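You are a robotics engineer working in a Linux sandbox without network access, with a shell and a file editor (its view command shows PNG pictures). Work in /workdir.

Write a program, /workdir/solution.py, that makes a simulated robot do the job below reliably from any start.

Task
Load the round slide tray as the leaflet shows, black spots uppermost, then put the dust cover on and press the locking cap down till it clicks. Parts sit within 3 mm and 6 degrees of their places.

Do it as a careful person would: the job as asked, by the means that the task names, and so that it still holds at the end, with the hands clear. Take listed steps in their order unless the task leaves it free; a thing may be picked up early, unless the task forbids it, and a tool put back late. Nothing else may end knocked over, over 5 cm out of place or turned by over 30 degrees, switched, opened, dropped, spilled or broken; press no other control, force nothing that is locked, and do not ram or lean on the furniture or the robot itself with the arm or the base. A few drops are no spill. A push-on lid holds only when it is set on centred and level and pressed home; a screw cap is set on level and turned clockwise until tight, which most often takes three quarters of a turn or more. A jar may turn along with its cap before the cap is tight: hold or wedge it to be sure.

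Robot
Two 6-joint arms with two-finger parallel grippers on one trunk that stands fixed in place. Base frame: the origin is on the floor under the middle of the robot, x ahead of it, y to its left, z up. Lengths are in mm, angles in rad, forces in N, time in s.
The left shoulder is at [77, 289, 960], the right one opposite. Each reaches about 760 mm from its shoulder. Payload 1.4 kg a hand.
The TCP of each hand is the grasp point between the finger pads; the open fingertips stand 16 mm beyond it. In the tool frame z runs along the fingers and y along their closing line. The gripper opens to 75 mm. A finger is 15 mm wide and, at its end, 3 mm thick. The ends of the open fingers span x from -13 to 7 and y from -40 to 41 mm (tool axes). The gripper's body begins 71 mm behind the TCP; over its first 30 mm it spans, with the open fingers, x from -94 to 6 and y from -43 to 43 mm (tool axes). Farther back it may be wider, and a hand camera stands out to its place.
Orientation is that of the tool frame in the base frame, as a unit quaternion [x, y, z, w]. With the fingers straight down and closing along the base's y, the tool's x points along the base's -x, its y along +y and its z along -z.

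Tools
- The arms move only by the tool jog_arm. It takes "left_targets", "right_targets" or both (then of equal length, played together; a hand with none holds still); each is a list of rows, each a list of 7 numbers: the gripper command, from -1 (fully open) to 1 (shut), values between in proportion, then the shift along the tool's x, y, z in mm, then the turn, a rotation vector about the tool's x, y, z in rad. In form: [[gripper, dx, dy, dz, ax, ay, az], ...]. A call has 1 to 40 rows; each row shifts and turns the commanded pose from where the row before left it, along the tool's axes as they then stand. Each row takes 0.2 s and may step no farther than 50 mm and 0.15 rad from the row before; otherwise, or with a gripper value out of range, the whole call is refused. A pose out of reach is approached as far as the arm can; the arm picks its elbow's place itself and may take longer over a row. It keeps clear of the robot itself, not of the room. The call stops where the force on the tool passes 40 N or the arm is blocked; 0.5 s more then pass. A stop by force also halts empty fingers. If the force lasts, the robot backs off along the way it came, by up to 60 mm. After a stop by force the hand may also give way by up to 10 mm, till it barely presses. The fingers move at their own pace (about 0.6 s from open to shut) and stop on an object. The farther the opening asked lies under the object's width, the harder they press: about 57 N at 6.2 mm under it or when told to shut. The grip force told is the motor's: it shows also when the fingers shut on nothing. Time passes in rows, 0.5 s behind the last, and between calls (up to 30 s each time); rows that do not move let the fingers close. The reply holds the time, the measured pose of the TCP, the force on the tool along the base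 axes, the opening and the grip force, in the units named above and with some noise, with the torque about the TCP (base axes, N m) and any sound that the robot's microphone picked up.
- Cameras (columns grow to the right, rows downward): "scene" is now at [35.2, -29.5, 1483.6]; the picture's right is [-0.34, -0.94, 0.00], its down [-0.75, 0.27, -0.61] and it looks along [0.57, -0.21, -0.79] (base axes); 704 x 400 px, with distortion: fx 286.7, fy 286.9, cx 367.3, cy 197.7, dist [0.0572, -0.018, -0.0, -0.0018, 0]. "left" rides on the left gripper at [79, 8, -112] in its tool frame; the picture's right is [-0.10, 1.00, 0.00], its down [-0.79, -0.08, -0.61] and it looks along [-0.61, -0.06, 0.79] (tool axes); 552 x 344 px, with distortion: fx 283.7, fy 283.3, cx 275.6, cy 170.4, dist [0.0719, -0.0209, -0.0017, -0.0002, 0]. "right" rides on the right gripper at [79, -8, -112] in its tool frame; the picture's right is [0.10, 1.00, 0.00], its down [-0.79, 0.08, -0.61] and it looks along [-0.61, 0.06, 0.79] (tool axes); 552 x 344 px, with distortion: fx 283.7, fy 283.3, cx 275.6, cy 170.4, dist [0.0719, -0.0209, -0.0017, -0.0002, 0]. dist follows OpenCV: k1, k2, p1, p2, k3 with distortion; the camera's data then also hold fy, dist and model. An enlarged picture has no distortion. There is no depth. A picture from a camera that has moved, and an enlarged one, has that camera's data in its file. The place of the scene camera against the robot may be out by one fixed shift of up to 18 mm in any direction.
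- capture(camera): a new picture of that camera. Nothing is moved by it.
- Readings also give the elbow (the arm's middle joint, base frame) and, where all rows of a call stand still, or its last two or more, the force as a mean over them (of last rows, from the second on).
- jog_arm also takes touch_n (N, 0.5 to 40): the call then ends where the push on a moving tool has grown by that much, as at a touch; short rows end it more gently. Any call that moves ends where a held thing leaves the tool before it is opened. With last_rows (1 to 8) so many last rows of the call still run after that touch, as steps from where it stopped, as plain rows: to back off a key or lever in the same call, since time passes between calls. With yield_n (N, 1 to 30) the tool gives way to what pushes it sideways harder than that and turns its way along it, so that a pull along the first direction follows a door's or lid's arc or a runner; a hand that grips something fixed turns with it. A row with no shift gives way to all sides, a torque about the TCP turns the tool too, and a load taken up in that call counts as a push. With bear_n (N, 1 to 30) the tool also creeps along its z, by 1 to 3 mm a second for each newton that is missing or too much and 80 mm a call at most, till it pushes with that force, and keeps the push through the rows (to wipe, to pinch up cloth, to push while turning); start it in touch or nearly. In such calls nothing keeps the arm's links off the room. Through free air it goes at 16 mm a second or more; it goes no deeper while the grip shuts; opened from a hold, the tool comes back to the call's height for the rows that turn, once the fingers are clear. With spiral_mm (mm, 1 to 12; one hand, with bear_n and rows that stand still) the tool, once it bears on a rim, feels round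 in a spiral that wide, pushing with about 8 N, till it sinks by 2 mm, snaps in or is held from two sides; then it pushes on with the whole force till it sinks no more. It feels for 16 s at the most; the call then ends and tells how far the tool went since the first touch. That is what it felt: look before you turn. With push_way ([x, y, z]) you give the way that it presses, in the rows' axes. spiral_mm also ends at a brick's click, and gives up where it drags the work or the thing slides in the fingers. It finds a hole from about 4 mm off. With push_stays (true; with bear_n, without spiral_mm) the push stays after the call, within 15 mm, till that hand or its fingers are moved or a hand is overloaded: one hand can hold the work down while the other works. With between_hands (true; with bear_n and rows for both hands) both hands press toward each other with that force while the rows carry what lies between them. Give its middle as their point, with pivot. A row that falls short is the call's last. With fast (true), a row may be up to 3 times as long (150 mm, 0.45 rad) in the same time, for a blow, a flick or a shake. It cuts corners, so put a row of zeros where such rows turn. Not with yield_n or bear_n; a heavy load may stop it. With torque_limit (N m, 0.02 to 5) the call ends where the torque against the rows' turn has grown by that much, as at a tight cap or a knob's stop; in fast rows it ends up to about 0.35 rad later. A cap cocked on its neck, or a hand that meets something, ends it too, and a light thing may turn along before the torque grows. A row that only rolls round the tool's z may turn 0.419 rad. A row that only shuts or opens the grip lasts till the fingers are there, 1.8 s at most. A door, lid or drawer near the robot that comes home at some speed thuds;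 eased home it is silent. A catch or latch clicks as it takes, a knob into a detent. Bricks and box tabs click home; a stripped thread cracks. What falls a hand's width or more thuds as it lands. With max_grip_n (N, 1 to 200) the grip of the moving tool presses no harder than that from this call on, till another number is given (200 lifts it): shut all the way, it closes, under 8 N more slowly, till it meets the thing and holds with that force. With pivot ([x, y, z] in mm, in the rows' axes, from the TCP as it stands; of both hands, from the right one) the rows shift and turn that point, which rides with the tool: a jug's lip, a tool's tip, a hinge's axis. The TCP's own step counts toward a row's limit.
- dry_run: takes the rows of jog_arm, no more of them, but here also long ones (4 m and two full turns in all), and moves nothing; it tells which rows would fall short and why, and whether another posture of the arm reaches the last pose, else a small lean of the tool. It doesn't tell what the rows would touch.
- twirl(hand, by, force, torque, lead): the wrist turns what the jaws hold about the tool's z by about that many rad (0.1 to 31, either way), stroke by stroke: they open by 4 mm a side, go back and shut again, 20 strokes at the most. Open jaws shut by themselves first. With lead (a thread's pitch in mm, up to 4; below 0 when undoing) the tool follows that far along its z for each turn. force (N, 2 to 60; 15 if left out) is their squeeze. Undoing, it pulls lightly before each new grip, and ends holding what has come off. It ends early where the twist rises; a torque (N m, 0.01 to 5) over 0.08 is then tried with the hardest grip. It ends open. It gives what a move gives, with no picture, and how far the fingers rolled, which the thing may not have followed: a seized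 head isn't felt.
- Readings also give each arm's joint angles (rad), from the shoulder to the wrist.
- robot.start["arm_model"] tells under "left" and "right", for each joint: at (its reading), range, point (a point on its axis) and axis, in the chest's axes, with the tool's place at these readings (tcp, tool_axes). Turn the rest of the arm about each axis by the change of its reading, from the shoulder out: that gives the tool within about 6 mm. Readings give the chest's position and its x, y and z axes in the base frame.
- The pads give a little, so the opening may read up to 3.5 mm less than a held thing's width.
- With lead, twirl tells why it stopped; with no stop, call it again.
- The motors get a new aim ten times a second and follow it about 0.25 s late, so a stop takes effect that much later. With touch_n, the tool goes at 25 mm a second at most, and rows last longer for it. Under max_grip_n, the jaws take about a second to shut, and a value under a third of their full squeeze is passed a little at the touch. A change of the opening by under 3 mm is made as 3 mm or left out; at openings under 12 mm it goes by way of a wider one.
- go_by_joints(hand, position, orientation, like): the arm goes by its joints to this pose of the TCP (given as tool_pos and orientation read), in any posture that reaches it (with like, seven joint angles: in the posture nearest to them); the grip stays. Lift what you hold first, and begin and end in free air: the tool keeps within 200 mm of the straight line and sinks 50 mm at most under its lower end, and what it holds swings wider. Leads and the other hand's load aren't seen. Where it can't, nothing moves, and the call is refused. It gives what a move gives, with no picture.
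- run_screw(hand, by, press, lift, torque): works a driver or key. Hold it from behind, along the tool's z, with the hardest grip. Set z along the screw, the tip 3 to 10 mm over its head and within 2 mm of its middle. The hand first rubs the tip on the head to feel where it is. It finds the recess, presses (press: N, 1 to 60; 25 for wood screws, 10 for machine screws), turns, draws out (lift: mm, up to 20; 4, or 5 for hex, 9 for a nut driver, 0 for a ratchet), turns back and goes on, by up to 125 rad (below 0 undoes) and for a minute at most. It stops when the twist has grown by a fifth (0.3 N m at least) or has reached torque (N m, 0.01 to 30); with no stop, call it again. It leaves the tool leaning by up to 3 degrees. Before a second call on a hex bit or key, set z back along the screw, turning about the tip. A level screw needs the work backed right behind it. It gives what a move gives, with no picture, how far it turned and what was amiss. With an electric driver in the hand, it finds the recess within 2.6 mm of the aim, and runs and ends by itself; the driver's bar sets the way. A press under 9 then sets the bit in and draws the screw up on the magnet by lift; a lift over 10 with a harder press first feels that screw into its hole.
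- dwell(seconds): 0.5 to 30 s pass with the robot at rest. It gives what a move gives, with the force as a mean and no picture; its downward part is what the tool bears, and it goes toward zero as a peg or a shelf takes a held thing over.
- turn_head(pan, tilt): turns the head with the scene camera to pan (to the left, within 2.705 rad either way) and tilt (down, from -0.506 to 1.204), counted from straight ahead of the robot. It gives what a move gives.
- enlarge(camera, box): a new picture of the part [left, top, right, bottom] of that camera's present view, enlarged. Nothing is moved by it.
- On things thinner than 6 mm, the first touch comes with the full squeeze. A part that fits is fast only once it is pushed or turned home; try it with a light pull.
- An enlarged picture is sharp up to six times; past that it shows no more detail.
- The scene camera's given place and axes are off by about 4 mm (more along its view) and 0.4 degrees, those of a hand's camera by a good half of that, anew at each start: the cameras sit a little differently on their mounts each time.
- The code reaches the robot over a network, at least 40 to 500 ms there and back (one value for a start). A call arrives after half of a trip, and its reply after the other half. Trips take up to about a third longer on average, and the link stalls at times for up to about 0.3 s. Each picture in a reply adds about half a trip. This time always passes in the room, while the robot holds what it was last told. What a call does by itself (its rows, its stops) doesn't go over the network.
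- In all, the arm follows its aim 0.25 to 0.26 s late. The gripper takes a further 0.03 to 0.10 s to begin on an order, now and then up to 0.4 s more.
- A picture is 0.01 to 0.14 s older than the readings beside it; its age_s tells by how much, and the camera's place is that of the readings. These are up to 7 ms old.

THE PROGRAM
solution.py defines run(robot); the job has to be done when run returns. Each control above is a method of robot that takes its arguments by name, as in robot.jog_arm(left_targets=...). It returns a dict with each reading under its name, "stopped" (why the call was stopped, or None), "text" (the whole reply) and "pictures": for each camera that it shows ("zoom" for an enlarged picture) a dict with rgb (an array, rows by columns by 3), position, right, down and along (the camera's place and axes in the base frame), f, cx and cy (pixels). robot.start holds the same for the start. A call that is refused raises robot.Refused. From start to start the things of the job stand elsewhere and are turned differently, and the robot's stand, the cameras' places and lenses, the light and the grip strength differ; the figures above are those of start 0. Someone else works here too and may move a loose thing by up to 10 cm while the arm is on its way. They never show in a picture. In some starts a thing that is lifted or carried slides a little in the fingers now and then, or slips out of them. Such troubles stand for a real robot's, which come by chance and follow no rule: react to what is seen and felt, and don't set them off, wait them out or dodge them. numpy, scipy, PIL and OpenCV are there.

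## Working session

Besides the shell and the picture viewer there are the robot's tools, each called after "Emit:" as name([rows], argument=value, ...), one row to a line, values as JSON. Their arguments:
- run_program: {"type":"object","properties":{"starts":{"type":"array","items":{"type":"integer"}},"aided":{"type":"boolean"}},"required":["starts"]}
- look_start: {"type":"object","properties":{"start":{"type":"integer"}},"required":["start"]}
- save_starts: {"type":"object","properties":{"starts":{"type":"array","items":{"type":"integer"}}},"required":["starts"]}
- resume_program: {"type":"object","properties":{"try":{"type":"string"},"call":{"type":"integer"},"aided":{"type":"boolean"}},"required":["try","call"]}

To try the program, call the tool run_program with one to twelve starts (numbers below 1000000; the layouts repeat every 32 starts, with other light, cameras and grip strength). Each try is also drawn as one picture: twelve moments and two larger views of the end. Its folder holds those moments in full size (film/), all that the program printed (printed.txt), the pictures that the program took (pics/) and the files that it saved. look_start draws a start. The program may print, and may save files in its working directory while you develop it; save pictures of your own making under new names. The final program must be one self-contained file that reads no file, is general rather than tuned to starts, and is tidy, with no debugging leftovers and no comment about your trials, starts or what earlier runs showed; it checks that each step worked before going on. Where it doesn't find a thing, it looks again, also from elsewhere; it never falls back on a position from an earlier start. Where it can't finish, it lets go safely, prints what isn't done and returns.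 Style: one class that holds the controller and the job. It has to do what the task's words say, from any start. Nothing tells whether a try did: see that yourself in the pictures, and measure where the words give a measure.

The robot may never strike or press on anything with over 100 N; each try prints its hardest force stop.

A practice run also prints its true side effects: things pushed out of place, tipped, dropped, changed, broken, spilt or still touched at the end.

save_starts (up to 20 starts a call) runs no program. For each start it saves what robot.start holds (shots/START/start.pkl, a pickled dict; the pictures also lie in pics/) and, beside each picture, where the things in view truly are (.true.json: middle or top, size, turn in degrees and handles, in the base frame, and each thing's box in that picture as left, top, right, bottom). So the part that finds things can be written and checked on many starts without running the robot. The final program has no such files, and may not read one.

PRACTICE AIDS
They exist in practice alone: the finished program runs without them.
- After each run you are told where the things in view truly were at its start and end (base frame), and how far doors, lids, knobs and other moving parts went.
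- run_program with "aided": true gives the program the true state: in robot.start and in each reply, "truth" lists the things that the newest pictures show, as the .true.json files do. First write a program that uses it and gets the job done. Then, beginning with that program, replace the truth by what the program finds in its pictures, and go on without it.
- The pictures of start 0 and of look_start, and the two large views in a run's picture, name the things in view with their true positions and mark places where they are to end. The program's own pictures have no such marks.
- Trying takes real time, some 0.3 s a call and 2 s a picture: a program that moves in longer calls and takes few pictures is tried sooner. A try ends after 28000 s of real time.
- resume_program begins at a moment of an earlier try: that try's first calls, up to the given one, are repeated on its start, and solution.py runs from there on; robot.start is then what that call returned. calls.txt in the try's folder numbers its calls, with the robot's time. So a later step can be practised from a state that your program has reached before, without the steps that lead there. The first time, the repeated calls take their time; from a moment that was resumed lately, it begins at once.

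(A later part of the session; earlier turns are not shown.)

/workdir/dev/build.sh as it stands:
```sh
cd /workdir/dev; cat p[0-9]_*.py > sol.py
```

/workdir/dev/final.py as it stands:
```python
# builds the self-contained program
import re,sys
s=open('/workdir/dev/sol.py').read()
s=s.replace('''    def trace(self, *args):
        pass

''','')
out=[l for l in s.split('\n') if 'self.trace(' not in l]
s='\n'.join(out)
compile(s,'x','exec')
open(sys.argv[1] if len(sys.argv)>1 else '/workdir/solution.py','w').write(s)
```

```bash
cd /workdir/dev && sh build.sh && python3 final.py /workdir/dev/final_b.py && cat p1_geom.py
```

```text
"""Load the round slide tray, put its dust cover on and click the locking cap home.

Lengths are in mm and angles in rad; a pose is a 4 x 4 matrix. The arms are soft and their
readings are some degrees off, so every grasp and every placing is aimed by fitting a model
of the part to a picture from the camera of the hand that does it.
"""
import contextlib
import copy
import itertools
import math
import re
from types import SimpleNamespace

import cv2
import numpy as np
from scipy.optimize import linear_sum_assignment
from scipy.spatial.transform import Rotation

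# The leaflet's order, clockwise from the red mark.
ORDER = ("blue", "yellow", "red", "white", "green", "orange", "purple", "pink")

# Sizes of the parts; heights count from the table.
TABLE = 740.0
SLIDE, SLIDE_THICK = 50.0, 3.0
TRAY_R, TRAY_TOP, RIM_R, RIM_TOP = 88.0, 31.2, 83.0, 33.2
SLOT_R, SLOT_HALF, SLOT_FLOOR, PITCH = 57.0, 2.05, 6.0, math.pi / 6
HUB_R, HUB_TOP, PIN_R, PIN_TOP = 19.8, 57.2, 6.0, 88.0
RACK_PITCH, RACK_TOP, RACK_HALF, RACK_FLOOR, RACK_GAP = 36.0, 22.0, 33.0, 6.0, 4.6
COVER_R, COVER_TOP, KNOB_R = 92.2, 18.0, 20.0
CAP_R, CAP_TOP = 12.6, 20.0

# The tints that edges are sought by; an edge's layer is its tint's number here, 0 is brightness.
TINTS = {"bright": None, "blue": (36, 66, 142), "yellow": (209, 180, 50), "red": (130, 23, 20),
         "white": (220, 215, 215), "green": (46, 110, 58), "orange": (180, 92, 34), "purple": (88, 48, 132),
         "pink": (208, 134, 157), "any": None, "clear": (122, 118, 116), "wood": (163, 127, 89)}
LAYERS = list(TINTS)

X, Y, Z = np.eye(3)
SLIDE_HALF, FILM_HALF = np.array([SLIDE, SLIDE_THICK, SLIDE]) / 2, np.array([18, 2.4, 13])
DEG = math.pi / 180
PROBE = np.array([0.1] * 3 + [0.001] * 3)


# ---------------------------------------------------------------- geometry

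def turn(vector):
    return cv2.Rodrigues(np.asarray(vector, float))[0]


def turn_of(rotation):
    return Rotation.from_matrix(rotation).as_rotvec()


def frame(place=(0, 0, 0), rotation=np.eye(3)):
    pose = np.eye(4)
    pose[:3, :3], pose[:3, 3] = rotation, place
    return pose


def nudge(step):
    """The pose of a small shift and turn, given as six numbers."""
    return frame(step[:3], turn(step[3:6]))


def step_of(pose):
    return np.r_[pose[:3, 3], turn_of(pose[:3, :3])]


def inverse(pose):
    return frame(-pose[:3, :3].T @ pose[:3, 3], pose[:3, :3].T)


def apply(pose, points):
    return np.asarray(points, float) @ pose[:3, :3].T + pose[:3, 3]


def upright(place, yaw=0.0):
    return frame(place, turn(Z * yaw))


def raised(pose, height):
    return frame(Z * height) @ pose


def backed(pose, length):
    """A tool's pose, drawn back along its fingers."""
    return pose @ frame(-Z * length)


def heading(vector):
    return math.atan2(vector[1], vector[0])


def wrap(angle):
    return (angle + math.pi) % math.tau - math.pi


def unit(vector):
    return vector / np.linalg.norm(vector, axis=-1, keepdims=True)


def radial(angles):
    return np.stack([np.cos(angles), np.sin(angles), np.zeros_like(angles)], -1)


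def pointing(azimuth, tilt):
    """Fingers down, then leant by tilt so that they point towards azimuth."""
    return turn(Z * azimuth) @ turn(-Y * tilt) @ np.diag([-1.0, 1.0, -1.0])


def square(rotation):
    u, _, v = np.linalg.svd(rotation)
    return u @ v


# ---------------------------------------------------------------- cameras

def make_view(picture):
    axes = square(np.c_[picture["right"], picture["down"], picture["along"]])
    return SimpleNamespace(
        rgb=picture["rgb"], pose=frame(picture["position"], axes),
        f=np.array([picture["f"], picture.get("fy", picture["f"])]),
        c=np.array([picture["cx"], picture["cy"]]),
        dist=np.array(picture.get("dist", np.zeros(5)), float),
        smooth=cv2.GaussianBlur(picture["rgb"].astype(np.float32), (0, 0), 0.7),
        clear=np.ones(picture["rgb"].shape[:2], np.uint8), layers={})


def hue(rgb):
    """A colour's shares of red, green and blue; the darkest count as grey."""
    rgb = np.asarray(rgb, np.float32) + 5
    return rgb / rgb.sum(-1, keepdims=True)


def white_balance(colours):
    """The gains that give the warmer half of these colours the tint of the table's wood."""
    if len(colours) < 20:
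        return 1.0
    hues = hue(colours)
    warmth = hues[:, 0] - hues[:, 2]
    return np.clip(hue(TINTS["wood"]) / np.median(hues[warmth >= np.median(warmth)], axis=0), 0.6, 1.5)


def layer(view, name):
    """A picture's brightness (1 if well lit), or its likeness (0 to 1) to a tint or to any but wood."""
    if name not in view.layers:
        value = view.smooth.max(2)
        if name == "bright":
            image = value / np.percentile(value, 70)
        elif name == "any":
            image = 1 - layer(view, "wood")
        else:
            tint = hue(TINTS[name])
            span = max(0.11, np.linalg.norm(tint - hue(TINTS["wood"])))
            lit = np.clip((value - 50) / (150 if name == "white" else 30), 0, 1) if span < 0.13 else 1
            image = np.exp(-np.square(hue(view.smooth) - tint).sum(2) / (0.7 * span) ** 2) * lit
        view.layers[name] = image.astype(np.float32)
    return view.layers[name]


def project(view, points):
    local = (np.asarray(points, float) - view.pose[:3, 3]) @ view.pose[:3, :3]
    depth = np.maximum(local[..., 2], 1.0)
    x, y = local[..., 0] / depth, local[..., 1] / depth
    k1, k2, p1, p2, k3 = view.dist
    r = np.minimum(x * x + y * y, 2.4)
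    gain = 1 + r * (k1 + r * (k2 + r * k3))
    return np.stack([x * gain + 2 * p1 * x * y + p2 * (r + 2 * x * x),
                     y * gain + p1 * (r + 2 * y * y) + 2 * p2 * x * y], -1) * view.f + view.c


def sample(image, pixels, method=cv2.INTER_LINEAR):
    """The picture's values at these pixels; 0 outside of it."""
    pixels = np.asarray(pixels, np.float32)
    if not pixels.size:
        return np.zeros(pixels.shape[:-1] + image.shape[2:], image.dtype)
    rows = pixels.reshape(len(pixels), -1, 2)
    return cv2.remap(image, rows, None, method).reshape(pixels.shape[:-1] + image.shape[2:])


def in_sight(view, points):
    return sample(view.clear, project(view, points), cv2.INTER_NEAREST) > 0


def hand_pieces(width):
    """Corners of the convex pieces of a gripper that is open so wide, in its tool frame."""
    outline = ((16, -7, 3), (0, -19, 7), (-40, -55, 18), (-66, -97, 25))
    pieces = [np.array([(x, side * (width / 2 + y), z) for z, back, thick in outline[i:i + 2]
                        for x in (6, back) for y in (0, thick)])
              for side in (1, -1) for i in range(3)]
    reach = max(52, width / 2 + 25)
    pieces.append(np.array([(x, y, z) for x in (-97, 10) for y in (-reach, reach) for z in (-62, -95)]))
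    return pieces


def blank(view, points, margin):
    """Mark the outline round these points as hidden."""
    hull = cv2.convexHull(np.clip(project(view, points), -4000, 4000).astype(np.int32))
    cv2.fillConvexPoly(view.clear, hull, 0)
    if margin:
        cv2.polylines(view.clear, [hull], True, 0, 2 * margin)


# ---------------------------------------------------------------- fitting edges

def edge_set(points, along, rising, tint="bright"):
    """Points on edges, each with the edge's direction and the side on which its layer rises."""
    points = np.asarray(points, float).reshape(-1, 3)
    spread = [np.broadcast_to(v, points.shape) for v in (along, rising)]
    return np.c_[points, spread[0], spread[1], np.full(len(points), LAYERS.index(tint))]


def edge_normals(view, pose, edges):
    """Where the edge points lie in the picture, and which way their layers rise there."""
    points = apply(pose, edges[:, :3])
    pixels = project(view, points)
    along = unit(project(view, points + 0.5 * edges[:, 3:6] @ pose[:3, :3].T) - pixels + 1e-9)
    normal = np.c_[-along[:, 1], along[:, 0]]
    rising = project(view, points + 0.5 * edges[:, 6:9] @ pose[:3, :3].T) - pixels
    return pixels, normal * np.where((rising * normal).sum(1) < 0, -1, 1)[:, None]


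def seek_edges(view, pose, edges, reach):
    """Search across each edge for the sharpest step at which its layer rises; white in shade may also fall."""
    pixels, normal = edge_normals(view, pose, edges)
    offsets = np.arange(-reach - 1, reach + 1.01, 0.5)
    path = pixels[:, None] + offsets[:, None] * normal[:, None]
    rise, gate = np.zeros((2, len(edges), len(offsets) - 2))
    for index in np.unique(edges[:, 9]).astype(int):
        chosen, image = edges[:, 9] == index, layer(view, LAYERS[index])
        if index == 0:
            profile = sample(image, path[chosen])
            rise[chosen], gate[chosen] = profile[:, 2:] - profile[:, :-2], 1
        else:
            profile, inner, step = sample(view.smooth, path[chosen]) / 220, path[chosen, 1:-1], normal[chosen, None]
            rise[chosen] = np.linalg.norm(profile[:, 2:] - profile[:, :-2], axis=2)
            gain = sample(image, inner + 1.6 * step) - sample(image, inner - 2.2 * step)
            gate[chosen] = np.clip(2.5 * gain, 0.35 * (LAYERS[index] == "white"), 1)
    clear = sample(view.clear, path, cv2.INTER_NEAREST) > 0
    rise[~(clear[:, 2:] & clear[:, :-2])] = -1
    peaks = (rise[:, 1:-1] >= np.maximum(rise[:, :-2], rise[:, 2:])) & (np.minimum(rise[:, :-2], rise[:, 2:]) > 0)
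    merit = peaks * rise[:, 1:-1] * gate[:, 1:-1]
    rows, best = np.arange(len(edges)), (merit * (1 - 0.35 * (offsets[2:-2] / reach) ** 2)).argmax(1)
    low, top, high = (rise[rows, best + i] for i in range(3))
    offset = offsets[best + 2] + 0.25 * (low - high) / np.minimum(low - 2 * top + high, -1e-9)
    seen = clear[:, len(offsets) // 2]
    found = seen & (merit[rows, best] > np.where(edges[:, 9] == 0, 0.02, 0.012))
    return pixels + np.where(found, offset, 0)[:, None] * normal, normal, found, seen


def fit_edges(view, pose, model, reaches, expected, weight):
    """Move a pose until the model's edges lie on the picture's.

    model(eye) gives the edges seen from a point of the thing's frame; weight (6 x 6) holds the
    pose to the expected one. Blur may move all edges alike, which is fitted too. The result
    tells how many edge points agree, what share that is of those in sight, and how firmly they
    fix each of the six directions.
    """
    nudges = [nudge(row) for row in np.diag(PROBE)]
    for reach in reaches:
        edges = model(apply(inverse(pose), view.pose[:3, 3]))
        targets, normal, found, seen = seek_edges(view, pose, edges, reach)
        if found.sum() < 8:
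            return SimpleNamespace(pose=pose, agree=0, share=0.0, seen=seen.sum())
        points, targets, normal = edges[found, :3], targets[found], normal[found]

        def misses(trial):
            return ((project(view, apply(trial, points)) - targets) * normal).sum(1)

        scale, blur = max(0.7, reach / 3.5), 0.0
        for soft in (2 * scale, 1.4 * scale, scale, scale):
            miss = misses(pose)
            slope = np.stack([misses(pose @ small) - miss for small in nudges], 1) / PROBE
            trust = 1 / (soft * (1 + ((miss - blur) / soft) ** 2)) ** 2
            common = trust / (trust.sum() + 0.4 ** -2)
            blur = common @ miss
            firmness = slope.T @ (trust[:, None] * (slope - common @ slope))
            pull = slope.T @ (trust * (miss - blur)) + weight @ step_of(inverse(expected) @ pose)
            pose = pose @ nudge(-np.linalg.solve(firmness + weight, pull))
    agree = int((np.abs(misses(pose) - np.clip(blur, -0.5, 0.5)) < 0.9).sum())
    return SimpleNamespace(pose=pose, agree=agree, share=agree / seen.sum(), seen=seen.sum(), firmness=firmness)


def likely_shifts(view, pose, model, spread, count):
    """Poses within this spread (6 x 6) that move the whole outline onto the picture's edges."""
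    edges = model(apply(inverse(pose), view.pose[:3, 3]))
    edges = edges[::max(1, len(edges) // 160)]
    pixels, normal = edge_normals(view, pose, edges)
    middle = edges[:, :3].mean(0)
    slope = np.stack([project(view, apply(pose @ nudge(row), middle)) - project(view, apply(pose, middle))
                      for row in np.diag(PROBE)], 1) / PROBE
    scatter = slope @ spread @ slope.T
    reach = int(min(90, 3.2 * math.sqrt(scatter.diagonal().max()))) // 2 * 2 + 2
    steps = np.arange(-reach, reach + 1, 2)
    shifts = np.stack(np.meshgrid(steps, steps, indexing="ij"), -1)
    places = np.rint(pixels).astype(int) + shifts[:, :, None]
    column = np.clip(places[..., 0], 0, view.clear.shape[1] - 1)
    row = np.clip(places[..., 1], 0, view.clear.shape[0] - 1)
    clear = cv2.erode(view.clear, np.ones((5, 5)), borderValue=0)
    score = np.zeros(shifts.shape[:2], np.float32)
    for index in np.unique(edges[:, 9]).astype(int):
        chosen = edges[:, 9] == index
        down, right = (g * clear for g in np.gradient(cv2.GaussianBlur(layer(view, LAYERS[index]), (0, 0), 1.6)))
        at = row[..., chosen], column[..., chosen]
        score += np.tanh(20 * (right[at] * normal[chosen, 0] + down[at] * normal[chosen, 1])).sum(-1)
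    tops = score >= cv2.dilate(score, np.ones((5, 5)))
    best = shifts[tops][np.argsort(-score[tops])[:count]]
    return [pose @ nudge(spread @ slope.T @ np.linalg.solve(scatter, shift)) for shift in best]


def match(view, expected, model, spread, good=0.75):
    """The best fit of a model within this spread (6 x 6) of its expected pose."""
    weight = np.linalg.inv(spread)
    fits = [fit_edges(view, expected, model, (6, 4, 3, 2), expected, weight)]
    if fits[0].share < good:
        fits += [fit_edges(view, start, model, (9, 7, 5, 4, 3, 2, 2), expected, weight)
                 for start in likely_shifts(view, expected, model, spread, 5)]
    return max(fits, key=lambda fit: fit.agree * fit.share)


def behind_post(points, eye, radius, top):
    """Whether an upright post on the frame's origin hides these points."""
    way = eye - points
    last = np.clip((top - points[:, 2]) / np.maximum(way[:, 2], 1e-6), 0, 1)
    nearest = np.clip(-(points[:, :2] * way[:, :2]).sum(1) / (way[:, :2] ** 2).sum(1), 0, last)
    gap = np.linalg.norm(points[:, :2] + nearest[:, None] * way[:, :2], axis=1)
    return (gap < radius) & (points[:, 2] < top)


def behind_box(points, eye, half):
    """Whether a box of these half sizes about the frame's origin hides these points."""
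    way = eye - points + 1e-9
    first, second = (-half - points) / way, (half - points) / way
    enter, leave = np.minimum(first, second).max(1), np.maximum(first, second).min(1)
    return (enter < leave) & (leave > 0) & (enter < 1)


def behind_slide(points, eye, slide, margin=2.0):
    back = inverse(slide)
    return behind_box(apply(back, points), apply(back, eye), SLIDE_HALF + margin)


def post_sides(eye, radius, heights, outward=1, tint="bright"):
    """The two upright outlines of a post on the frame's origin."""
    spread = math.acos(min(1.0, radius / math.hypot(eye[0], eye[1])))
    sides = radial(heading(eye) + np.array([spread, -spread]))
    return np.vstack([edge_set(side * radius + np.outer(heights, Z), Z, outward * side, tint) for side in sides])


def ring_edges(eye, radius, height, facing, count=72, outward=1, tint="bright"):
    """The part of a level ring whose outside faces the eye by a cosine within this range."""
    out = radial((np.arange(count) + 0.5) * math.tau / count)
    cosine = (unit((eye - out * radius) * [1, 1, 0]) * out).sum(1)
    out = out[(cosine >= facing[0]) & (cosine <= facing[1])]
    return edge_set(out * radius + Z * height, np.cross(Z, out), outward * out, tint)


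# ---------------------------------------------------------------- the tray

def seat(slot):
    """Where a slide stands in the tray's frame; slot 0 is the first, and x points to the hub."""
    return upright(radial(np.array(-slot * PITCH)) * SLOT_R + Z * (SLOT_FLOOR + SLIDE / 2), math.pi - slot * PITCH)


def tray_edges(eye, loaded=()):
    """The edges of the tray's rim, slots and hub; none if it is seen almost level."""
    if eye[2] < RIM_TOP + 26:
        return np.zeros((0, 10))
    parts = [ring_edges(eye, TRAY_R, RIM_TOP, (-1, -0.1)), ring_edges(eye, TRAY_R, 0, (0.4, 1), 48)]
    for slot in range(12):
        out = radial(np.array(-slot * PITCH))
        across = np.cross(Z, out)
        slant = eye @ across / max(eye[2] - TRAY_TOP, 1.0)
        line = np.outer(np.arange(36.0, 78, 4), out)
        for side in (1, -1) if slot not in loaded else ():
            if side * slant > 0.59:
                parts.append(edge_set(line + side * 3.4 * across + Z * TRAY_TOP, out, side * across))
            elif side * slant > -1.1:
                parts.append(edge_set(line + side * SLOT_HALF * across + Z * (TRAY_TOP - 2.3), out, side * across))
        if eye @ out > 31.2 - 0.5 * (eye[2] - TRAY_TOP):
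            parts.append(edge_set(31.2 * out + np.outer([-5.5, 5.5], across) + Z * TRAY_TOP, across, out))
        out = radial(np.array((0.5 - slot) * PITCH))
        across = np.cross(Z, out)
        chord = 81.8 * out + np.outer([-10.0, -5, 0, 5, 10], across) + Z * TRAY_TOP
        lip = chord + (eye - chord) * (RIM_TOP - TRAY_TOP) / max(eye[2] - TRAY_TOP, 1.0)
        hidden = np.linalg.norm(lip[:, :2], axis=1) > RIM_R
        lip = unit(lip[hidden] * [1, 1, 0])
        parts += [edge_set(chord[~hidden], across, -out), edge_set(lip * RIM_R + Z * RIM_TOP, np.cross(Z, lip), -lip)]
    edges = np.vstack(parts)
    edges = edges[~behind_post(edges[:, :3], eye, HUB_R + 2, HUB_TOP + 2)]
    edges = np.vstack([edges, ring_edges(eye, HUB_R, HUB_TOP, (-1, -0.3), 36), post_sides(eye, HUB_R, [44, 48, 52])])
    hidden = behind_post(edges[:, :3], eye, PIN_R + 2, PIN_TOP + 2)
    for slot in loaded:
        hidden |= behind_slide(edges[:, :3], eye, seat(slot))
    return edges[~hidden]
```

```bash
cd /workdir/dev && cat p2_models.py p3_arm.py
```

```text
# ---------------------------------------------------------------- slides, rack, cover and cap

def slide_edges(eye, colour):
    """The outline of a slide, which is thin along its y, less what lies close behind its film."""
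    half, axes, parts = SLIDE_HALF, np.eye(3), []
    for along in range(3):
        first, second = (along + 1) % 3, (along + 2) % 3
        line = np.outer([-0.6, 0, 0.6] if along == 1 else np.arange(-22.5, 23, 3), axes[along])
        for one, other in ((1, 1), (1, -1), (-1, 1), (-1, -1)):
            shown = one * eye[first] > half[first], other * eye[second] > half[second]
            if shown[0] != shown[1]:
                corner = one * half[first] * axes[first] + other * half[second] * axes[second]
                inward = -other * axes[second] if shown[0] else -one * axes[first]
                parts.append(edge_set(line + corner, axes[along], inward, colour))
    edges = np.vstack(parts)
    return edges[~behind_box(edges[:, :3], eye, FILM_HALF)]


def moved(pose, edges):
    return np.c_[apply(pose, edges[:, :3]), edges[:, 3:6] @ pose[:3, :3].T, edges[:, 6:9] @ pose[:3, :3].T, edges[:, 9]]


def berth(index):
    """Where a slide stands in the rack's frame, whose y runs along the row."""
    return frame([0, (index - 3.5) * RACK_PITCH, RACK_FLOOR + SLIDE / 2])


def rack_edges(eye, racked, slides=True):
    """The rack's slots and, if wanted, the slides in it; racked gives the tint for each slot that has one."""
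    near = math.copysign(RACK_HALF, eye[0])
    parts = []
    for index in range(8):
        for side in (1, -1):
            y = berth(index)[1, 3] + side * RACK_GAP / 2
            tops = [-30.0, 30.0] if index in racked else np.arange(-30, 31, 7.5)
            parts.append(edge_set([(x, y, RACK_TOP) for x in tops], X, side * Y))
            if abs(eye[0]) > RACK_HALF + 0.25 * eye[2]:
                parts.append(edge_set([(near, y, z) for z in (10, 14, 18)], Z, side * Y))
    for index, tint in racked.items() if slides else ():
        edges = moved(berth(index), slide_edges(eye - berth(index)[:3, 3], tint))
        parts.append(edges[edges[:, 2] > RACK_TOP + 2][::2])
    edges = np.vstack(parts)
    for index in racked:
        own = np.abs(edges[:, 1] - berth(index)[1, 3]) < SLIDE_THICK / 2 + 0.1
        edges = edges[own | ~behind_slide(edges[:, :3], eye, berth(index), 1.0)]
    return edges


def drum_edges(eye, radius, bottom, top, count, tint):
    """The outline of an upright drum of this tint."""
    heights = np.linspace(bottom, top, 6)[1:-1]
    far, near = (top, bottom) if eye[2] > top else (bottom, top)
    return np.vstack([ring_edges(eye, radius, far, (-1, -0.15), count, -1, tint),
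                      ring_edges(eye, radius, near, (0.15, 1), count, -1, tint),
                      post_sides(eye, radius, heights, -1, tint)])


def cover_edges(eye):
    return drum_edges(eye, COVER_R, 0, COVER_TOP, 96, "clear")


def cap_edges(eye):
    return drum_edges(eye, CAP_R, 0.4, CAP_TOP - 0.6, 48, "red")


def corners(thing):
    """The corners of a box round a thing, in its frame."""
    x, y, low, high = {"tray": (TRAY_R, TRAY_R, 0, HUB_TOP), "rack": (RACK_HALF, 142, 0, RACK_FLOOR + SLIDE),
                       "cover": (COVER_R, COVER_R, 0, COVER_TOP), "cap": (CAP_R, CAP_R, 0, CAP_TOP)
                       }.get(thing, (SLIDE / 2, SLIDE_THICK / 2, -SLIDE / 2, SLIDE / 2))
    return np.array([(a, b, c) for a in (-x, x) for b in (-y, y) for c in (low, high)])


def distance_to(thing, points):
    """How far these points of its frame are from the box or the drums round a thing."""
    sizes = [(TRAY_R, 0, RIM_TOP), (HUB_R, 0, HUB_TOP), (PIN_R, 0, PIN_TOP)] if thing == "tray" else corners(thing)[-1:]
    if thing in ("tray", "cover", "cap"):
        points = np.c_[np.linalg.norm(points[:, :2], axis=1), 0 * points[:, 1], points[:, 2]]
    return np.linalg.norm(np.maximum(np.abs(points)[:, None] - sizes, 0), axis=2).min(1)


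# ---------------------------------------------------------------- searching the table

def ring(radius, height, count=16):
    return radial(np.arange(count) * math.tau / count) * radius + Z * height


def pattern(thing, racked=()):
    """What a thing on the table looks like from afar: (layer, points, weight), and the turns to try."""
    if thing == "tray":
        return [("bright", ring(84, RIM_TOP), -1.5), ("bright", ring(22, TRAY_TOP, 8), -0.7),
                ("wood", ring(60, TRAY_TOP), -1), ("wood", ring(120, 0), 1), ("bright", ring(60, TRAY_TOP), 0.7)], [0]
    if thing == "covered tray":
        return [("wood", np.vstack([ring(70, 45), ring(35, 45, 8)]), -1.5), ("wood", ring(130, 30), 1),
                ("bright", ring(84, 10), -1), ("clear", ring(60, 60), 1)], [0]
    if thing == "cover":
        return [("clear", np.vstack([ring(45, COVER_TOP, 8), ring(80, COVER_TOP)]), 1), ("wood", ring(112, 0), 1),
                ("wood", ring(80, COVER_TOP), -0.5), ("clear", ring(112, 0), -1)], [0]
    if thing == "cap":
        return [("red", ring(6, CAP_TOP - 4, 6), 1.5), ("wood", ring(32, 0, 12), 1), ("red", ring(32, 0, 12), -1)], [0]
    around = [(x, y, 0) for x in (-62, 62) for y in np.linspace(-140, 140, 6)]
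    around += [(x, y, 0) for x in (-20, 20) for y in (-158, 158)]
    slots = [(x, (i - 3.5) * RACK_PITCH, RACK_TOP) for i in range(8) for x in (-28, 0, 28)]
    blocks = [(x, (i - 3) * RACK_PITCH, RACK_TOP) for i in range(7) for x in (-28, 28)]
    parts = [("wood", around, 3), ("bright", slots, -2), ("bright", blocks, 1), ("wood", blocks, 1)]
    parts += [(tint, apply(berth(i), [(x, 0, 22) for x in (-18, 0, 18)]), 0.2) for i, tint in racked.items()]
    return parts, np.arange(-90, 90 if "any" in racked.values() else 270, 3) * DEG


def search(view, parts, yaws, centre, half, count, cell=3.0):
    """The poses, best first, at which a pattern matches within a square on the table."""
    edge = int(160 / cell)
    steps = (np.arange(2 * (int(half / cell) + edge) + 1) - int(half / cell) - edge) * cell
    grid = np.stack(np.meshgrid(centre[0] + steps, centre[1] + steps, [centre[2]], indexing="ij"), -1)[:, :, 0]
    size, maps = len(steps) - 2 * edge, {}
    for name, points, _ in parts:
        for height in {round(point[2]) for point in points}:
            if (name, height) not in maps:
                image = np.minimum(layer(view, name), 1.0)
                maps[name, height] = cv2.GaussianBlur(sample(image, project(view, grid + Z * height)), (0, 0), 0.7)
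    best, best_yaw = np.full((size, size), -9, np.float32), np.zeros((size, size))
    for yaw in yaws:
        score = np.zeros((size, size), np.float32)
        for name, points, weight in parts:
            for point in apply(upright(0 * Z, yaw), points):
                row, column = np.rint(point[:2] / cell).astype(int) + edge
                score += weight / len(points) * maps[name, round(point[2])][row:row + size, column:column + size]
        best_yaw[score > best] = yaw
        best = np.maximum(best, score)
    grid = grid[edge:-edge, edge:-edge]
    tops = (best >= cv2.dilate(best, np.ones((13, 13)))) & (sample(np.ones_like(view.clear), project(view, grid)) > 0)
    return [upright(grid[tops][i], best_yaw[tops][i]) for i in np.argsort(-best[tops])[:count]]


def tinted(view, tint, points):
    """How much of a tint the picture shows at those of these points that are in sight."""
    seen = in_sight(view, points)
    return sample(layer(view, tint), project(view, points))[seen].mean() if seen.any() else 0.0


def slide_shows(view, pose, colour):
    """How much of its colour a slide with this pose shows along its top, which may lean to either side."""
    top = np.outer(np.linspace(-20, 20, 9), X) + (SLIDE / 2 - 0.7) * Z
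    return max(tinted(view, colour, apply(pose, top + lean * Y)) for lean in (0, 2, -2, 4, -4))


def tray_steps(view, pose, loaded):
    """By how many slots this pose of the tray must be turned to suit the red mark and the slides; 0 if seen flat."""
    if unit(view.pose[:3, 3] - apply(pose, Z * TRAY_TOP))[2] < 0.5:
        return 0
    mark = np.vstack([radial(np.array([0.3, 0.5, 0.7]) * PITCH) * r for r in (48, 56, 64)]) + Z * TRAY_TOP
    scores = []
    for steps in range(12):
        trial = pose @ upright(0 * Z, steps * PITCH)
        eye, points = apply(inverse(trial), view.pose[:3, 3]), mark
        for slot in loaded:
            points = points[~behind_slide(points, eye, seat(slot))]
        scores.append(tinted(view, "red", apply(trial, points)) * len(points) / 4.5 + 0.7 * (steps == 0)
                      + sum(slide_shows(view, trial @ seat(slot), ORDER[slot]) for slot in loaded))
    return int(np.argmax(scores))


# ---------------------------------------------------------------- the arms

JOINTS = [0, 1, 3, 4, 5, 6]
# How stiffly each joint follows its command, in N mm per rad.
STIFFNESS = np.array([80, 80, 80, 10, 10, 10]) * 1e3

# The point of the tool that takes hold.
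PINCH = np.array([0.0, 0.0, 11.0])
# Balls (x, y, z, radius) that enclose a hand with its camera and wrist, in the tool frame.
HAND_BALLS = np.array([(-3, 0, 0, 14), (-25, 0, -35, 32), (-44, 0, -85, 56), (-44, 0, -140, 45), (-44, 0, -190, 50),
                       (-44, 0, -240, 50), (35, 0, -120, 22), (79, 0, -112, 20)], float)
# Points all over an open gripper and its camera.
HAND_SKIN = np.unique(np.vstack(
    [(piece[:, None] + piece).reshape(-1, 3) / 2 for piece in hand_pieces(56)]
    + [HAND_BALLS[-1, :3] + 20 * unit(np.array(way)) for way in itertools.product((-1, 0, 1), repeat=3) if any(way)]
), axis=0)
# The middle and the half sizes of the plate that the arms stand on.
PLATE, PLATE_HALF = np.array([0, 0, 823.0]), np.array([162, 440, 30.0])


def make_arm(start, hand):
    model = start["arm_model"][hand]
    chest = frame(start["chest position"], square(np.array(start["chest axes"]).T))
    return SimpleNamespace(
        at=np.array(model["at"])[JOINTS], limits=np.array(model["range"])[JOINTS],
        points=apply(chest, np.array(model["point"])[JOINTS]),
        axes=unit(np.array(model["axis"])[JOINTS]) @ chest[:3, :3].T,
        tool=chest @ frame(model["tcp"], square(np.array(model["tool_axes"]).T)))


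def forward(arm, joints):
    """The tool's pose, and how it shifts and turns with each joint."""
    pose, points, axes = np.eye(4), np.zeros((6, 3)), np.zeros((6, 3))
    for i, (point, axis) in enumerate(zip(arm.points, arm.axes)):
        points[i], axes[i] = apply(pose, point), pose[:3, :3] @ axis
        rotation = turn(axis * (joints[i] - arm.at[i]))
        pose = pose @ frame(point - rotation @ point, rotation)
    pose = pose @ arm.tool
    return pose, np.vstack([np.cross(axes, pose[:3, 3] - points).T, axes.T])


def solve_joints(arm, pose, guess=None):
    """Joint angles for a pose of the tool, with the elbow up; None if it is out of reach."""
    if guess is None:
        guess = [heading(pose[:3, 3] - arm.points[0]) * arm.axes[0, 2], 0.8, 1.2, 0.7, 1.57, 0.0]
    joints, scale = np.array(guess, float), np.array([1.0] * 3 + [200.0] * 3)
    for _ in range(30):
        now, slope = forward(arm, joints)
        miss = np.r_[pose[:3, 3] - now[:3, 3], turn_of(pose[:3, :3] @ now[:3, :3].T)] * scale
        if np.linalg.norm(miss) < 0.05:
            return joints
        slope = slope * scale[:, None]
        step = np.linalg.solve(slope.T @ slope + 20 * np.eye(6), slope.T @ miss)
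        joints = joints + step * min(1, 0.5 / np.abs(step).max())
        joints[2] = max(joints[2], 0.28)
    return None


def hand_gap(first, second):
    """The free space between two hands with these poses."""
    gaps = np.linalg.norm(apply(first, HAND_BALLS[:, :3])[:, None] - apply(second, HAND_BALLS[:, :3]), axis=2)
    return (gaps - HAND_BALLS[:, 3:] - HAND_BALLS[:, 3]).min()


def from_plate(points):
    """The shortest ways from the robot's plate to these points."""
    return points - np.clip(points, PLATE - PLATE_HALF, PLATE + PLATE_HALF)


def taking(point, azimuth, tilt):
    """The pose of a tool that takes hold at this point."""
    return frame(point, pointing(azimuth, tilt)) @ frame(-PINCH)


def eased(count):
    """Shares of a way, in so many steps, with a soft start and end."""
    even = np.arange(1, count + 1) / count
    return even if count < 3 else 0.35 * even + 0.65 * (1 - np.cos(math.pi * even)) / 2


def apart(first, last, lever=250):
    """How far two poses are apart, with a turn counted by its way at the end of a lever."""
    step = step_of(inverse(first) @ last)
    return max(np.linalg.norm(step[:3]), lever * np.linalg.norm(step[3:]))


def between(first, last, share):
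    step = step_of(inverse(first) @ last)
    return first @ nudge(step * share)
```

```bash
cd /workdir/dev && sed -n 1,330p p4_ctrl.py
```

```text
# ---------------------------------------------------------------- controller and job

HANDS = ("left", "right")
OTHER = {"left": "right", "right": "left"}
THINGS = ("tray", "rack", "cover", "cap") + ORDER

# What is estimated for an arm, with its scatter before the first look: the joints' offsets and
# gains, the foot's shift, the camera's shift and turn on its mount, and the tool's play, which
# changes as the arm moves. SAG is how far each joint gives per mm of lever beyond LEVER.
OFFSETS, GAINS, FOOT, MOUNT, PLAY = slice(0, 6), slice(6, 12), slice(12, 15), slice(15, 21), slice(21, 27)
ARM_DOUBT = np.array([0.015, 0.01, 0.01, 0.03, 0.035, 0.045] + [0.007] * 6 + [8, 5, 2]
                     + [1.7] * 3 + [0.003] * 3 + [0.9] * 3 + [0.003] * 3)
SAG, LEVER = np.array([0, 1.7e-5, 2.1e-5, 5e-5, 0, 0]), np.array([0, 400, 280, 120, 0, 0])
DOUBTS = {"left": ARM_DOUBT, "right": ARM_DOUBT, "scene": [10.0] * 3 + [0.006] * 3, "table": [2.0],
          **{thing: [0.0] * 6 for thing in THINGS}}

# How far a thing may shift and turn in its own frame, by what carries it.
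ON_TABLE = np.array([25.0, 25.0, 0, 0, 0, 0.12])
IN_SLOT = np.array([4.0, 0.7, 2.0, 0.03, 0.04, 0.015])
IN_PINCH = np.array([4.0, 0.15, 4.0, 0.006, 0.12, 0.006])
IN_GRIP = np.array([2.5, 2.5, 2.5, 0.04, 0.04, 0])
ON_PIN = np.array([2.0, 2.0, 8.0, 0.04, 0.04, 0])

# The least count and share of edge points that must agree for a thing to count as seen.
SEEN = {"tray": (40, 0.5), "rack": (30, 0.6), "cover": (25, 0.5), "cap": (13, 0.55), **dict.fromkeys(ORDER, (12, 0.5))}

# The height at which a hand crosses the table, and that of the leaflets that stand round the parts.
CROSSING, LEAFLET_TOP = TABLE + 160, TABLE + 285
COMPASS = radial(np.arange(24) * math.tau / 24)
# Where things are held: a slide in its own frame, the others by height over their foot.
SLIDE_HOLD, HOLDS = np.array([0, 0, 16.0]), {"cover": 28.5, "cap": 13.0, "tray": 75.0}
WIDTHS = {"cover": 2 * KNOB_R, "cap": 2 * CAP_R, "tray": 2 * PIN_R}
# Beyond this distance from an arm a thing is first drawn nearer, by the first of these grips that reaches it:
# tilt in degrees, height, how far short of its middle, least bend of the elbow. A flatter grip reaches
# farther, but must be higher to keep the camera off the table; a short one may squeeze the thing away.
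FAR = 660.0
FLAT_GRIPS = {"cover": ((50, 29, -4, 0.7), (55, 29, -4, 0.6), (60, 29, -4, 0.5), (63, 32, -2, 0.42), (66, 36, 0, 0.36)),
              "cap": ((45, 13, 0, 0.6), (50, 13, 0, 0.5), (55, 15, 0, 0.45), (58, 18, 0, 0.4), (61, 22, 0, 0.34),
                      (61, 22, 4, 0.32)),
              "tray": ((50, 75, 0, 0.8), (60, 75, 0, 0.7), (70, 75, 0, 0.5), (75, 77, 0, 0.36))}
# The heights at which the cover and the cap end on the tray.
ON_TRAY = {"cover": 42.0, "cap": 76.0}


def name_of(thing):
    return thing + " slide" if thing in ORDER else thing


class SlideTrayJob:
    """Keeps an estimate of the arms and the parts, moves the arms by it, and does the job's steps."""

    def __init__(self, robot):
        self.robot, self.now = robot, robot.start
        self.arms = {hand: make_arm(robot.start, hand) for hand in HANDS}
        self.read, self.clicked, self.margin = {}, False, 16.0
        self.wood = {camera: [] for camera in (*HANDS, "scene")}
        self.take(robot.start)
        self.aim = dict(self.read)
        self.lead = {hand: np.zeros(6) for hand in HANDS}
        self.jaws = {hand: robot.start[hand + "_width"] for hand in HANDS}
        self.lens = {hand: make_view(robot.start["pictures"][hand]) for hand in HANDS}
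        self.mounts = {hand: inverse(self.read[hand]) @ self.lens[hand].pose for hand in HANDS}
        for hand in HANDS:
            self.lens[hand].camera = hand
        ends = np.cumsum([len(doubt) for doubt in DOUBTS.values()])
        self.part = {name: np.arange(end - len(doubt), end) for (name, doubt), end in zip(DOUBTS.items(), ends)}
        self.forget()

    # ------------------------------------------------------------ the estimate

    def forget(self):
        self.doubt = np.diag(np.concatenate(list(DOUBTS.values())) ** 2)
        self.state = np.zeros(len(self.doubt))
        self.carrier, self.rest, self.freedom, self.origin = {}, {}, {}, {}
        self.ground, self.table, self.home, self.astray = np.abs(COMPASS) @ PLATE_HALF + 60, None, {}, set()

    @property
    def racked(self):
        """The tint of the slide in each slot of the rack that has one."""
        if ORDER[0] not in self.carrier:
            return dict.fromkeys(range(8), "any")
        return {round(self.rest[colour][1, 3] / RACK_PITCH + 3.5): colour
                for colour in ORDER if self.carrier[colour] == "rack"}

    @property
    def loaded(self):
        return [slot for slot, colour in enumerate(ORDER) if self.carrier.get(colour) == "tray"]

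    def take(self, reply):
        self.now = reply
        for sound in re.findall("snap|click|pop", str(reply.get("heard"))):
            self.clicked = sound != "pop"
        for hand in HANDS:
            rotation = Rotation.from_quat(reply[hand + "_orientation"]).as_matrix()
            self.read[hand] = frame(reply[hand + "_tool_pos"], rotation)

    def joints(self, hand):
        return np.array(self.now[hand + "_joint angles"])[JOINTS]

    def correction(self, hand, joints, state):
        """Takes a pose of the tool as it is read to where it truly is."""
        arm, values = self.arms[hand], state[self.part[hand]]
        read, slope = forward(arm, joints)
        error = values[OFFSETS] + values[GAINS] * (joints - arm.at) - SAG * (slope[2] + LEVER)
        return frame(values[FOOT]) @ forward(arm, joints + error)[0] @ inverse(read)

    def place(self, thing, state=None):
        """The true pose of a hand, the table or a thing."""
        state = self.state if state is None else state
        values = state[self.part[thing]]
        if thing == "table":
            return frame(Z * (TABLE + values[0]))
        if thing in HANDS:
            return self.correction(thing, self.joints(thing), state) @ self.read[thing] @ nudge(values[PLAY])
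        return self.place(self.carrier[thing], state) @ self.rest[thing] @ nudge(values)

    def spot(self, thing):
        return self.place(thing)[:3, 3]

    def held(self, hand):
        return next((thing for thing, carrier in self.carrier.items() if carrier == hand), None)

    def put(self, thing, carrier, pose, freedom, share=1.0, pivot=(0, 0, 0)):
        """Believe a thing to have this pose on a carrier, to within a share of its freedom about a pivot."""
        if carrier == "table":
            pose = upright([*pose[:2, 3], self.spot("table")[2]], heading(pose[:3, 0]))
        lever = np.eye(6)
        lever[:3, 3:] = np.cross(pivot, np.eye(3)).T
        self.carrier[thing], self.rest[thing] = carrier, inverse(self.place(carrier)) @ pose
        self.freedom[thing] = lever @ np.diag(freedom ** 2) @ lever.T
        part = self.part[thing]
        self.state[part] = self.doubt[part, :] = self.doubt[:, part] = 0
        self.loosen(thing, share)

    def stand(self, thing, base, target):
        """Believe a thing that a hand has left to stand with this pose on a base, and mark it to be looked for."""
        freedom = IN_SLOT if thing in ORDER else ON_TABLE if base == "table" else ON_PIN
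        self.put(thing, base, self.place(base) @ target, freedom, 0.5)
        self.astray.add(thing)

    def lose(self, thing):
        """Believe a thing that has slipped to be in its place on the tray if it was over it, else where it was."""
        target = seat(ORDER.index(thing)) if thing in ORDER else frame(Z * ON_TRAY[thing])
        over = np.linalg.norm((apply(self.place("tray"), target[:3, 3]) - self.spot(thing))[:2]) < 12
        self.stand(thing, *(("tray", target) if over else self.origin[thing]))

    def loosen(self, thing, share):
        """Allow that a thing has moved by this share of its freedom."""
        self.doubt[np.ix_(self.part[thing], self.part[thing])] += self.freedom[thing] * share ** 2

    def forget_play(self, hand, before):
        step = step_of(inverse(before) @ self.read[hand])
        kept = math.exp(-(np.linalg.norm(step[:3]) + 200 * np.linalg.norm(step[3:])) / 200)
        part = self.part[hand][PLAY]
        self.state[part] *= kept
        self.doubt[part, :] *= kept
        self.doubt[:, part] *= kept
        self.doubt[part, part] += (1 - kept ** 2) * ARM_DOUBT[PLAY] ** 2

    def eye(self, view, state):
        """The true pose of the camera that took the latest picture."""
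        values = state[self.part[view.camera]]
        if view.camera == "scene":
            return frame(values[:3]) @ view.read @ frame(rotation=turn(values[3:]))
        return self.place(view.camera, state) @ self.mounts[view.camera] @ nudge(values[MOUNT])

    def sight(self, view, thing, state):
        """A thing's pose in a camera's frame, and how that changes with the estimate."""
        chain = [thing]
        while chain[-1] in self.carrier:
            chain.append(self.carrier[chain[-1]])
        eye, pose = self.eye(view, state), self.place(thing, state)
        slope = np.zeros((6, len(state)))
        for name in {view.camera, *chain}:
            for i in self.part[name]:
                other = state + 1e-4 * (np.arange(len(state)) == i)
                moved_eye = self.eye(view, other) if name == view.camera else eye
                moved_pose = self.place(thing, other) if name in chain else pose
                slope[:, i] = step_of(inverse(pose) @ eye @ inverse(moved_eye) @ moved_pose) / 1e-4
        return inverse(eye) @ pose, slope

    def learn(self, view, thing, fit):
        """Work a fit into the estimate by an iterated Kalman step; a large surprise means the thing has moved."""
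        measured = inverse(view.pose) @ fit.pose
        noise = np.diag([0.8 if view.camera == "scene" else 0.25] * 3 + [0.002 if thing == "tray" else 0.006] * 3) ** 2
        state = self.state
        for _ in range(2):
            seen, slope = self.sight(view, thing, state)
            miss = step_of(inverse(seen) @ measured) + slope @ (state - self.state)
            for share in (0, 0.3, 1, 3) if state is self.state else (0,):
                self.loosen(thing, share)
                trust = np.linalg.solve(np.eye(6) + fit.firmness @ (slope @ self.doubt @ slope.T + noise), fit.firmness)
                self.trace("surprise", share, miss @ trust @ miss)
                if miss @ trust @ miss < 20:
                    break
            gain = self.doubt @ slope.T @ trust
            state = self.state + gain @ miss
        self.state = state
        self.doubt = self.doubt - gain @ slope @ self.doubt
        self.doubt = (self.doubt + self.doubt.T) / 2
        view.pose = self.eye(view, state)

    def trace(self, *args):
        pass

    # ------------------------------------------------------------ looking

    def picture(self, camera, box=None):
        if box is None:
            view = make_view(self.robot.capture(camera=camera)["pictures"][camera])
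        else:
            view = make_view(self.robot.enlarge(camera=camera, box=box)["pictures"]["zoom"])
        view.camera, view.read = camera, view.pose
        view.smooth *= white_balance(self.wood[camera])
        if camera in HANDS:
            self.read[camera] = view.read @ inverse(self.mounts[camera])
        view.pose = self.eye(view, self.state)
        self.mask(view)
        return view

    def close_up(self, view, points, margin):
        """A new picture of the part of an earlier view that holds these points, no finer than the models."""
        if view.camera in HANDS:
            view.pose = self.eye(view, self.state)
        size, pixels = np.array(view.clear.shape[::-1]), project(view, points)
        scale = view.f[0] / np.linalg.norm(points.mean(0) - view.pose[:3, 3])
        share = max(((np.ptp(pixels, axis=0) + 2 * margin * scale) / size).max(), 0.4 * scale, 1 / 6)
        if share > 0.75:
            return self.picture(view.camera)
        corner = np.clip((pixels.min(0) + pixels.max(0) - share * size) / 2, 0, size * (1 - share))
        return self.picture(view.camera, np.r_[corner, corner + share * size].astype(int).tolist())

    def mask(self, view, sought=None):
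        """Mark what the robot's plate, the hands and their loads hide in a picture."""
        view.clear[:] = 1
        for y in np.arange(-10, 10) / 10:
            piece = PLATE + PLATE_HALF * [(x, y + dy, z) for x in (0, 1) for dy in (0, 0.1) for z in (-1, 1)]
            if apply(inverse(view.pose), piece)[:, 2].min() > 5:
                blank(view, piece, 3)
        for hand in HANDS:
            load, tool = self.held(hand), self.place(hand)
            pieces = [apply(tool, piece) for piece in hand_pieces(max(self.now[hand + "_width"], 3.0))]
            if load and load == sought and hand == view.camera and load != "cover":
                pieces = []
            if load not in (None, sought, "cover"):
                pieces.append(apply(self.place(load), corners(load)))
            for piece in pieces:
                if apply(inverse(view.pose), piece)[:, 2].min() > 5:
                    blank(view, piece, 5 if hand == view.camera else 0 if load == sought == "cap" else 3)

    def outline(self, view, thing):
        """A thing's edge model, less what other things hide."""
        if thing not in ORDER:
            return {"tray": lambda eye: tray_edges(eye, self.loaded), "rack": lambda eye: rack_edges(eye, self.racked),
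                    "cover": cover_edges, "cap": cap_edges}[thing]
        back = inverse(self.place(thing))
        others = [back @ self.place(colour) for colour in ORDER if colour != thing]
        to_tray, to_rack = (inverse(back @ self.place(name)) for name in ("tray", "rack"))
        to_tool = inverse(back @ self.place(view.camera)) if self.carrier[thing] == view.camera else None

        def model(eye):
            edges = slide_edges(eye, thing)
            points = edges[:, :3]
            hidden = (np.abs(apply(to_rack, points)) < [RACK_HALF + 2, 145, RACK_TOP + 2]).all(1)
            for radius, top in ((TRAY_R, RIM_TOP + 1), (HUB_R + 1, HUB_TOP + 1), (PIN_R + 1, PIN_TOP + 1)):
                hidden |= behind_post(apply(to_tray, points), apply(to_tray, eye), radius, top)
            for other in others:
                hidden |= behind_slide(points, eye, other, 1.0)
            if to_tool is not None:
                hidden |= (apply(to_tool, points) @ [0.85, 0, 0.53]) < 15
            return edges[~hidden]
        return model

    def measure(self, view, thing):
        """Fit a thing to a picture near where it is believed to be.

        Gives True if it is seen there, False if it isn't, and None if too little of it could be in sight.
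        """
        self.mask(view, thing)
        model, (seen, slope) = self.outline(view, thing), self.sight(view, thing, self.state)
        if in_sight(view, apply(self.place(thing), model(inverse(seen)[:3, 3])[:, :3])).sum() < 1.4 * SEEN[thing][0]:
            self.trace("out of sight", thing)
            return None
        spread = slope @ self.doubt @ slope.T + self.freedom[thing] / 2 + np.diag([0.6] * 3 + [0.004] * 3) ** 2
        fit = match(view, self.place(thing), model, spread)
        if thing == "rack" and fit.share < 0.8:  # its slides may lean, so go by its slots alone
            self.trace("slots", fit.share)
            fit = match(view, fit.pose, lambda eye: rack_edges(eye, self.racked, False), spread, 0)
        self.trace("fit", view, thing, fit, model)
        if fit.share < SEEN[thing][1]:
            return False
        if fit.agree < SEEN[thing][0]:
            return None
        if thing == "tray" and self.carrier.get("cover", "table") == "table":
            steps = tray_steps(view, fit.pose, self.loaded)
            if steps:
                self.trace("steps", steps)
                fit = match(view, fit.pose @ upright(0 * Z, steps * PITCH), model, spread)
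                self.put(thing, "table", fit.pose, ON_TABLE)
                if fit.share < SEEN[thing][1]:
                    return False
        self.learn(view, thing, fit)
        self.astray.discard(thing)
        if thing == "tray" and len(self.wood[view.camera]) < 200:
            self.sample_wood(view)
        return True

    def sample_wood(self, view):
        """Note the colours of the table round the tray, by which a camera's colour cast is undone."""
        eye, points = apply(inverse(self.place("tray")), view.pose[:3, 3]), ring(115, 0, 144)
        points = apply(self.place("tray"), points[~behind_post(points, eye, TRAY_R + 4, RIM_TOP + 3)])
        self.wood[view.camera].extend(sample(view.rgb, project(view, points))[in_sight(view, points)])

    def look(self, hand, *things):
        """Measure these things in one picture of a hand's camera; gives the first that is missing, if any."""
        points = np.vstack([apply(self.place(thing), corners(thing)) for thing in things])
        view = self.close_up(self.lens[hand], points, 25)
        return next((thing for thing in things if self.measure(view, thing) is False), None)

    def check(self, hand, *things):
        """Look at these things; break off the step if one that isn't in a hand has gone, or the first has moved far."""
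        before = self.spot(things[0])
        missing = self.look(hand, *things)
        if missing and self.carrier[missing] not in HANDS:
            self.astray.update({missing, self.carrier[missing]} - {"table"})
            raise InterruptedError(f"the {name_of(missing)} is not where it was")
        if np.linalg.norm(self.spot(things[0]) - before) > 30:
            raise InterruptedError(f"the {things[0]} was moved")
```

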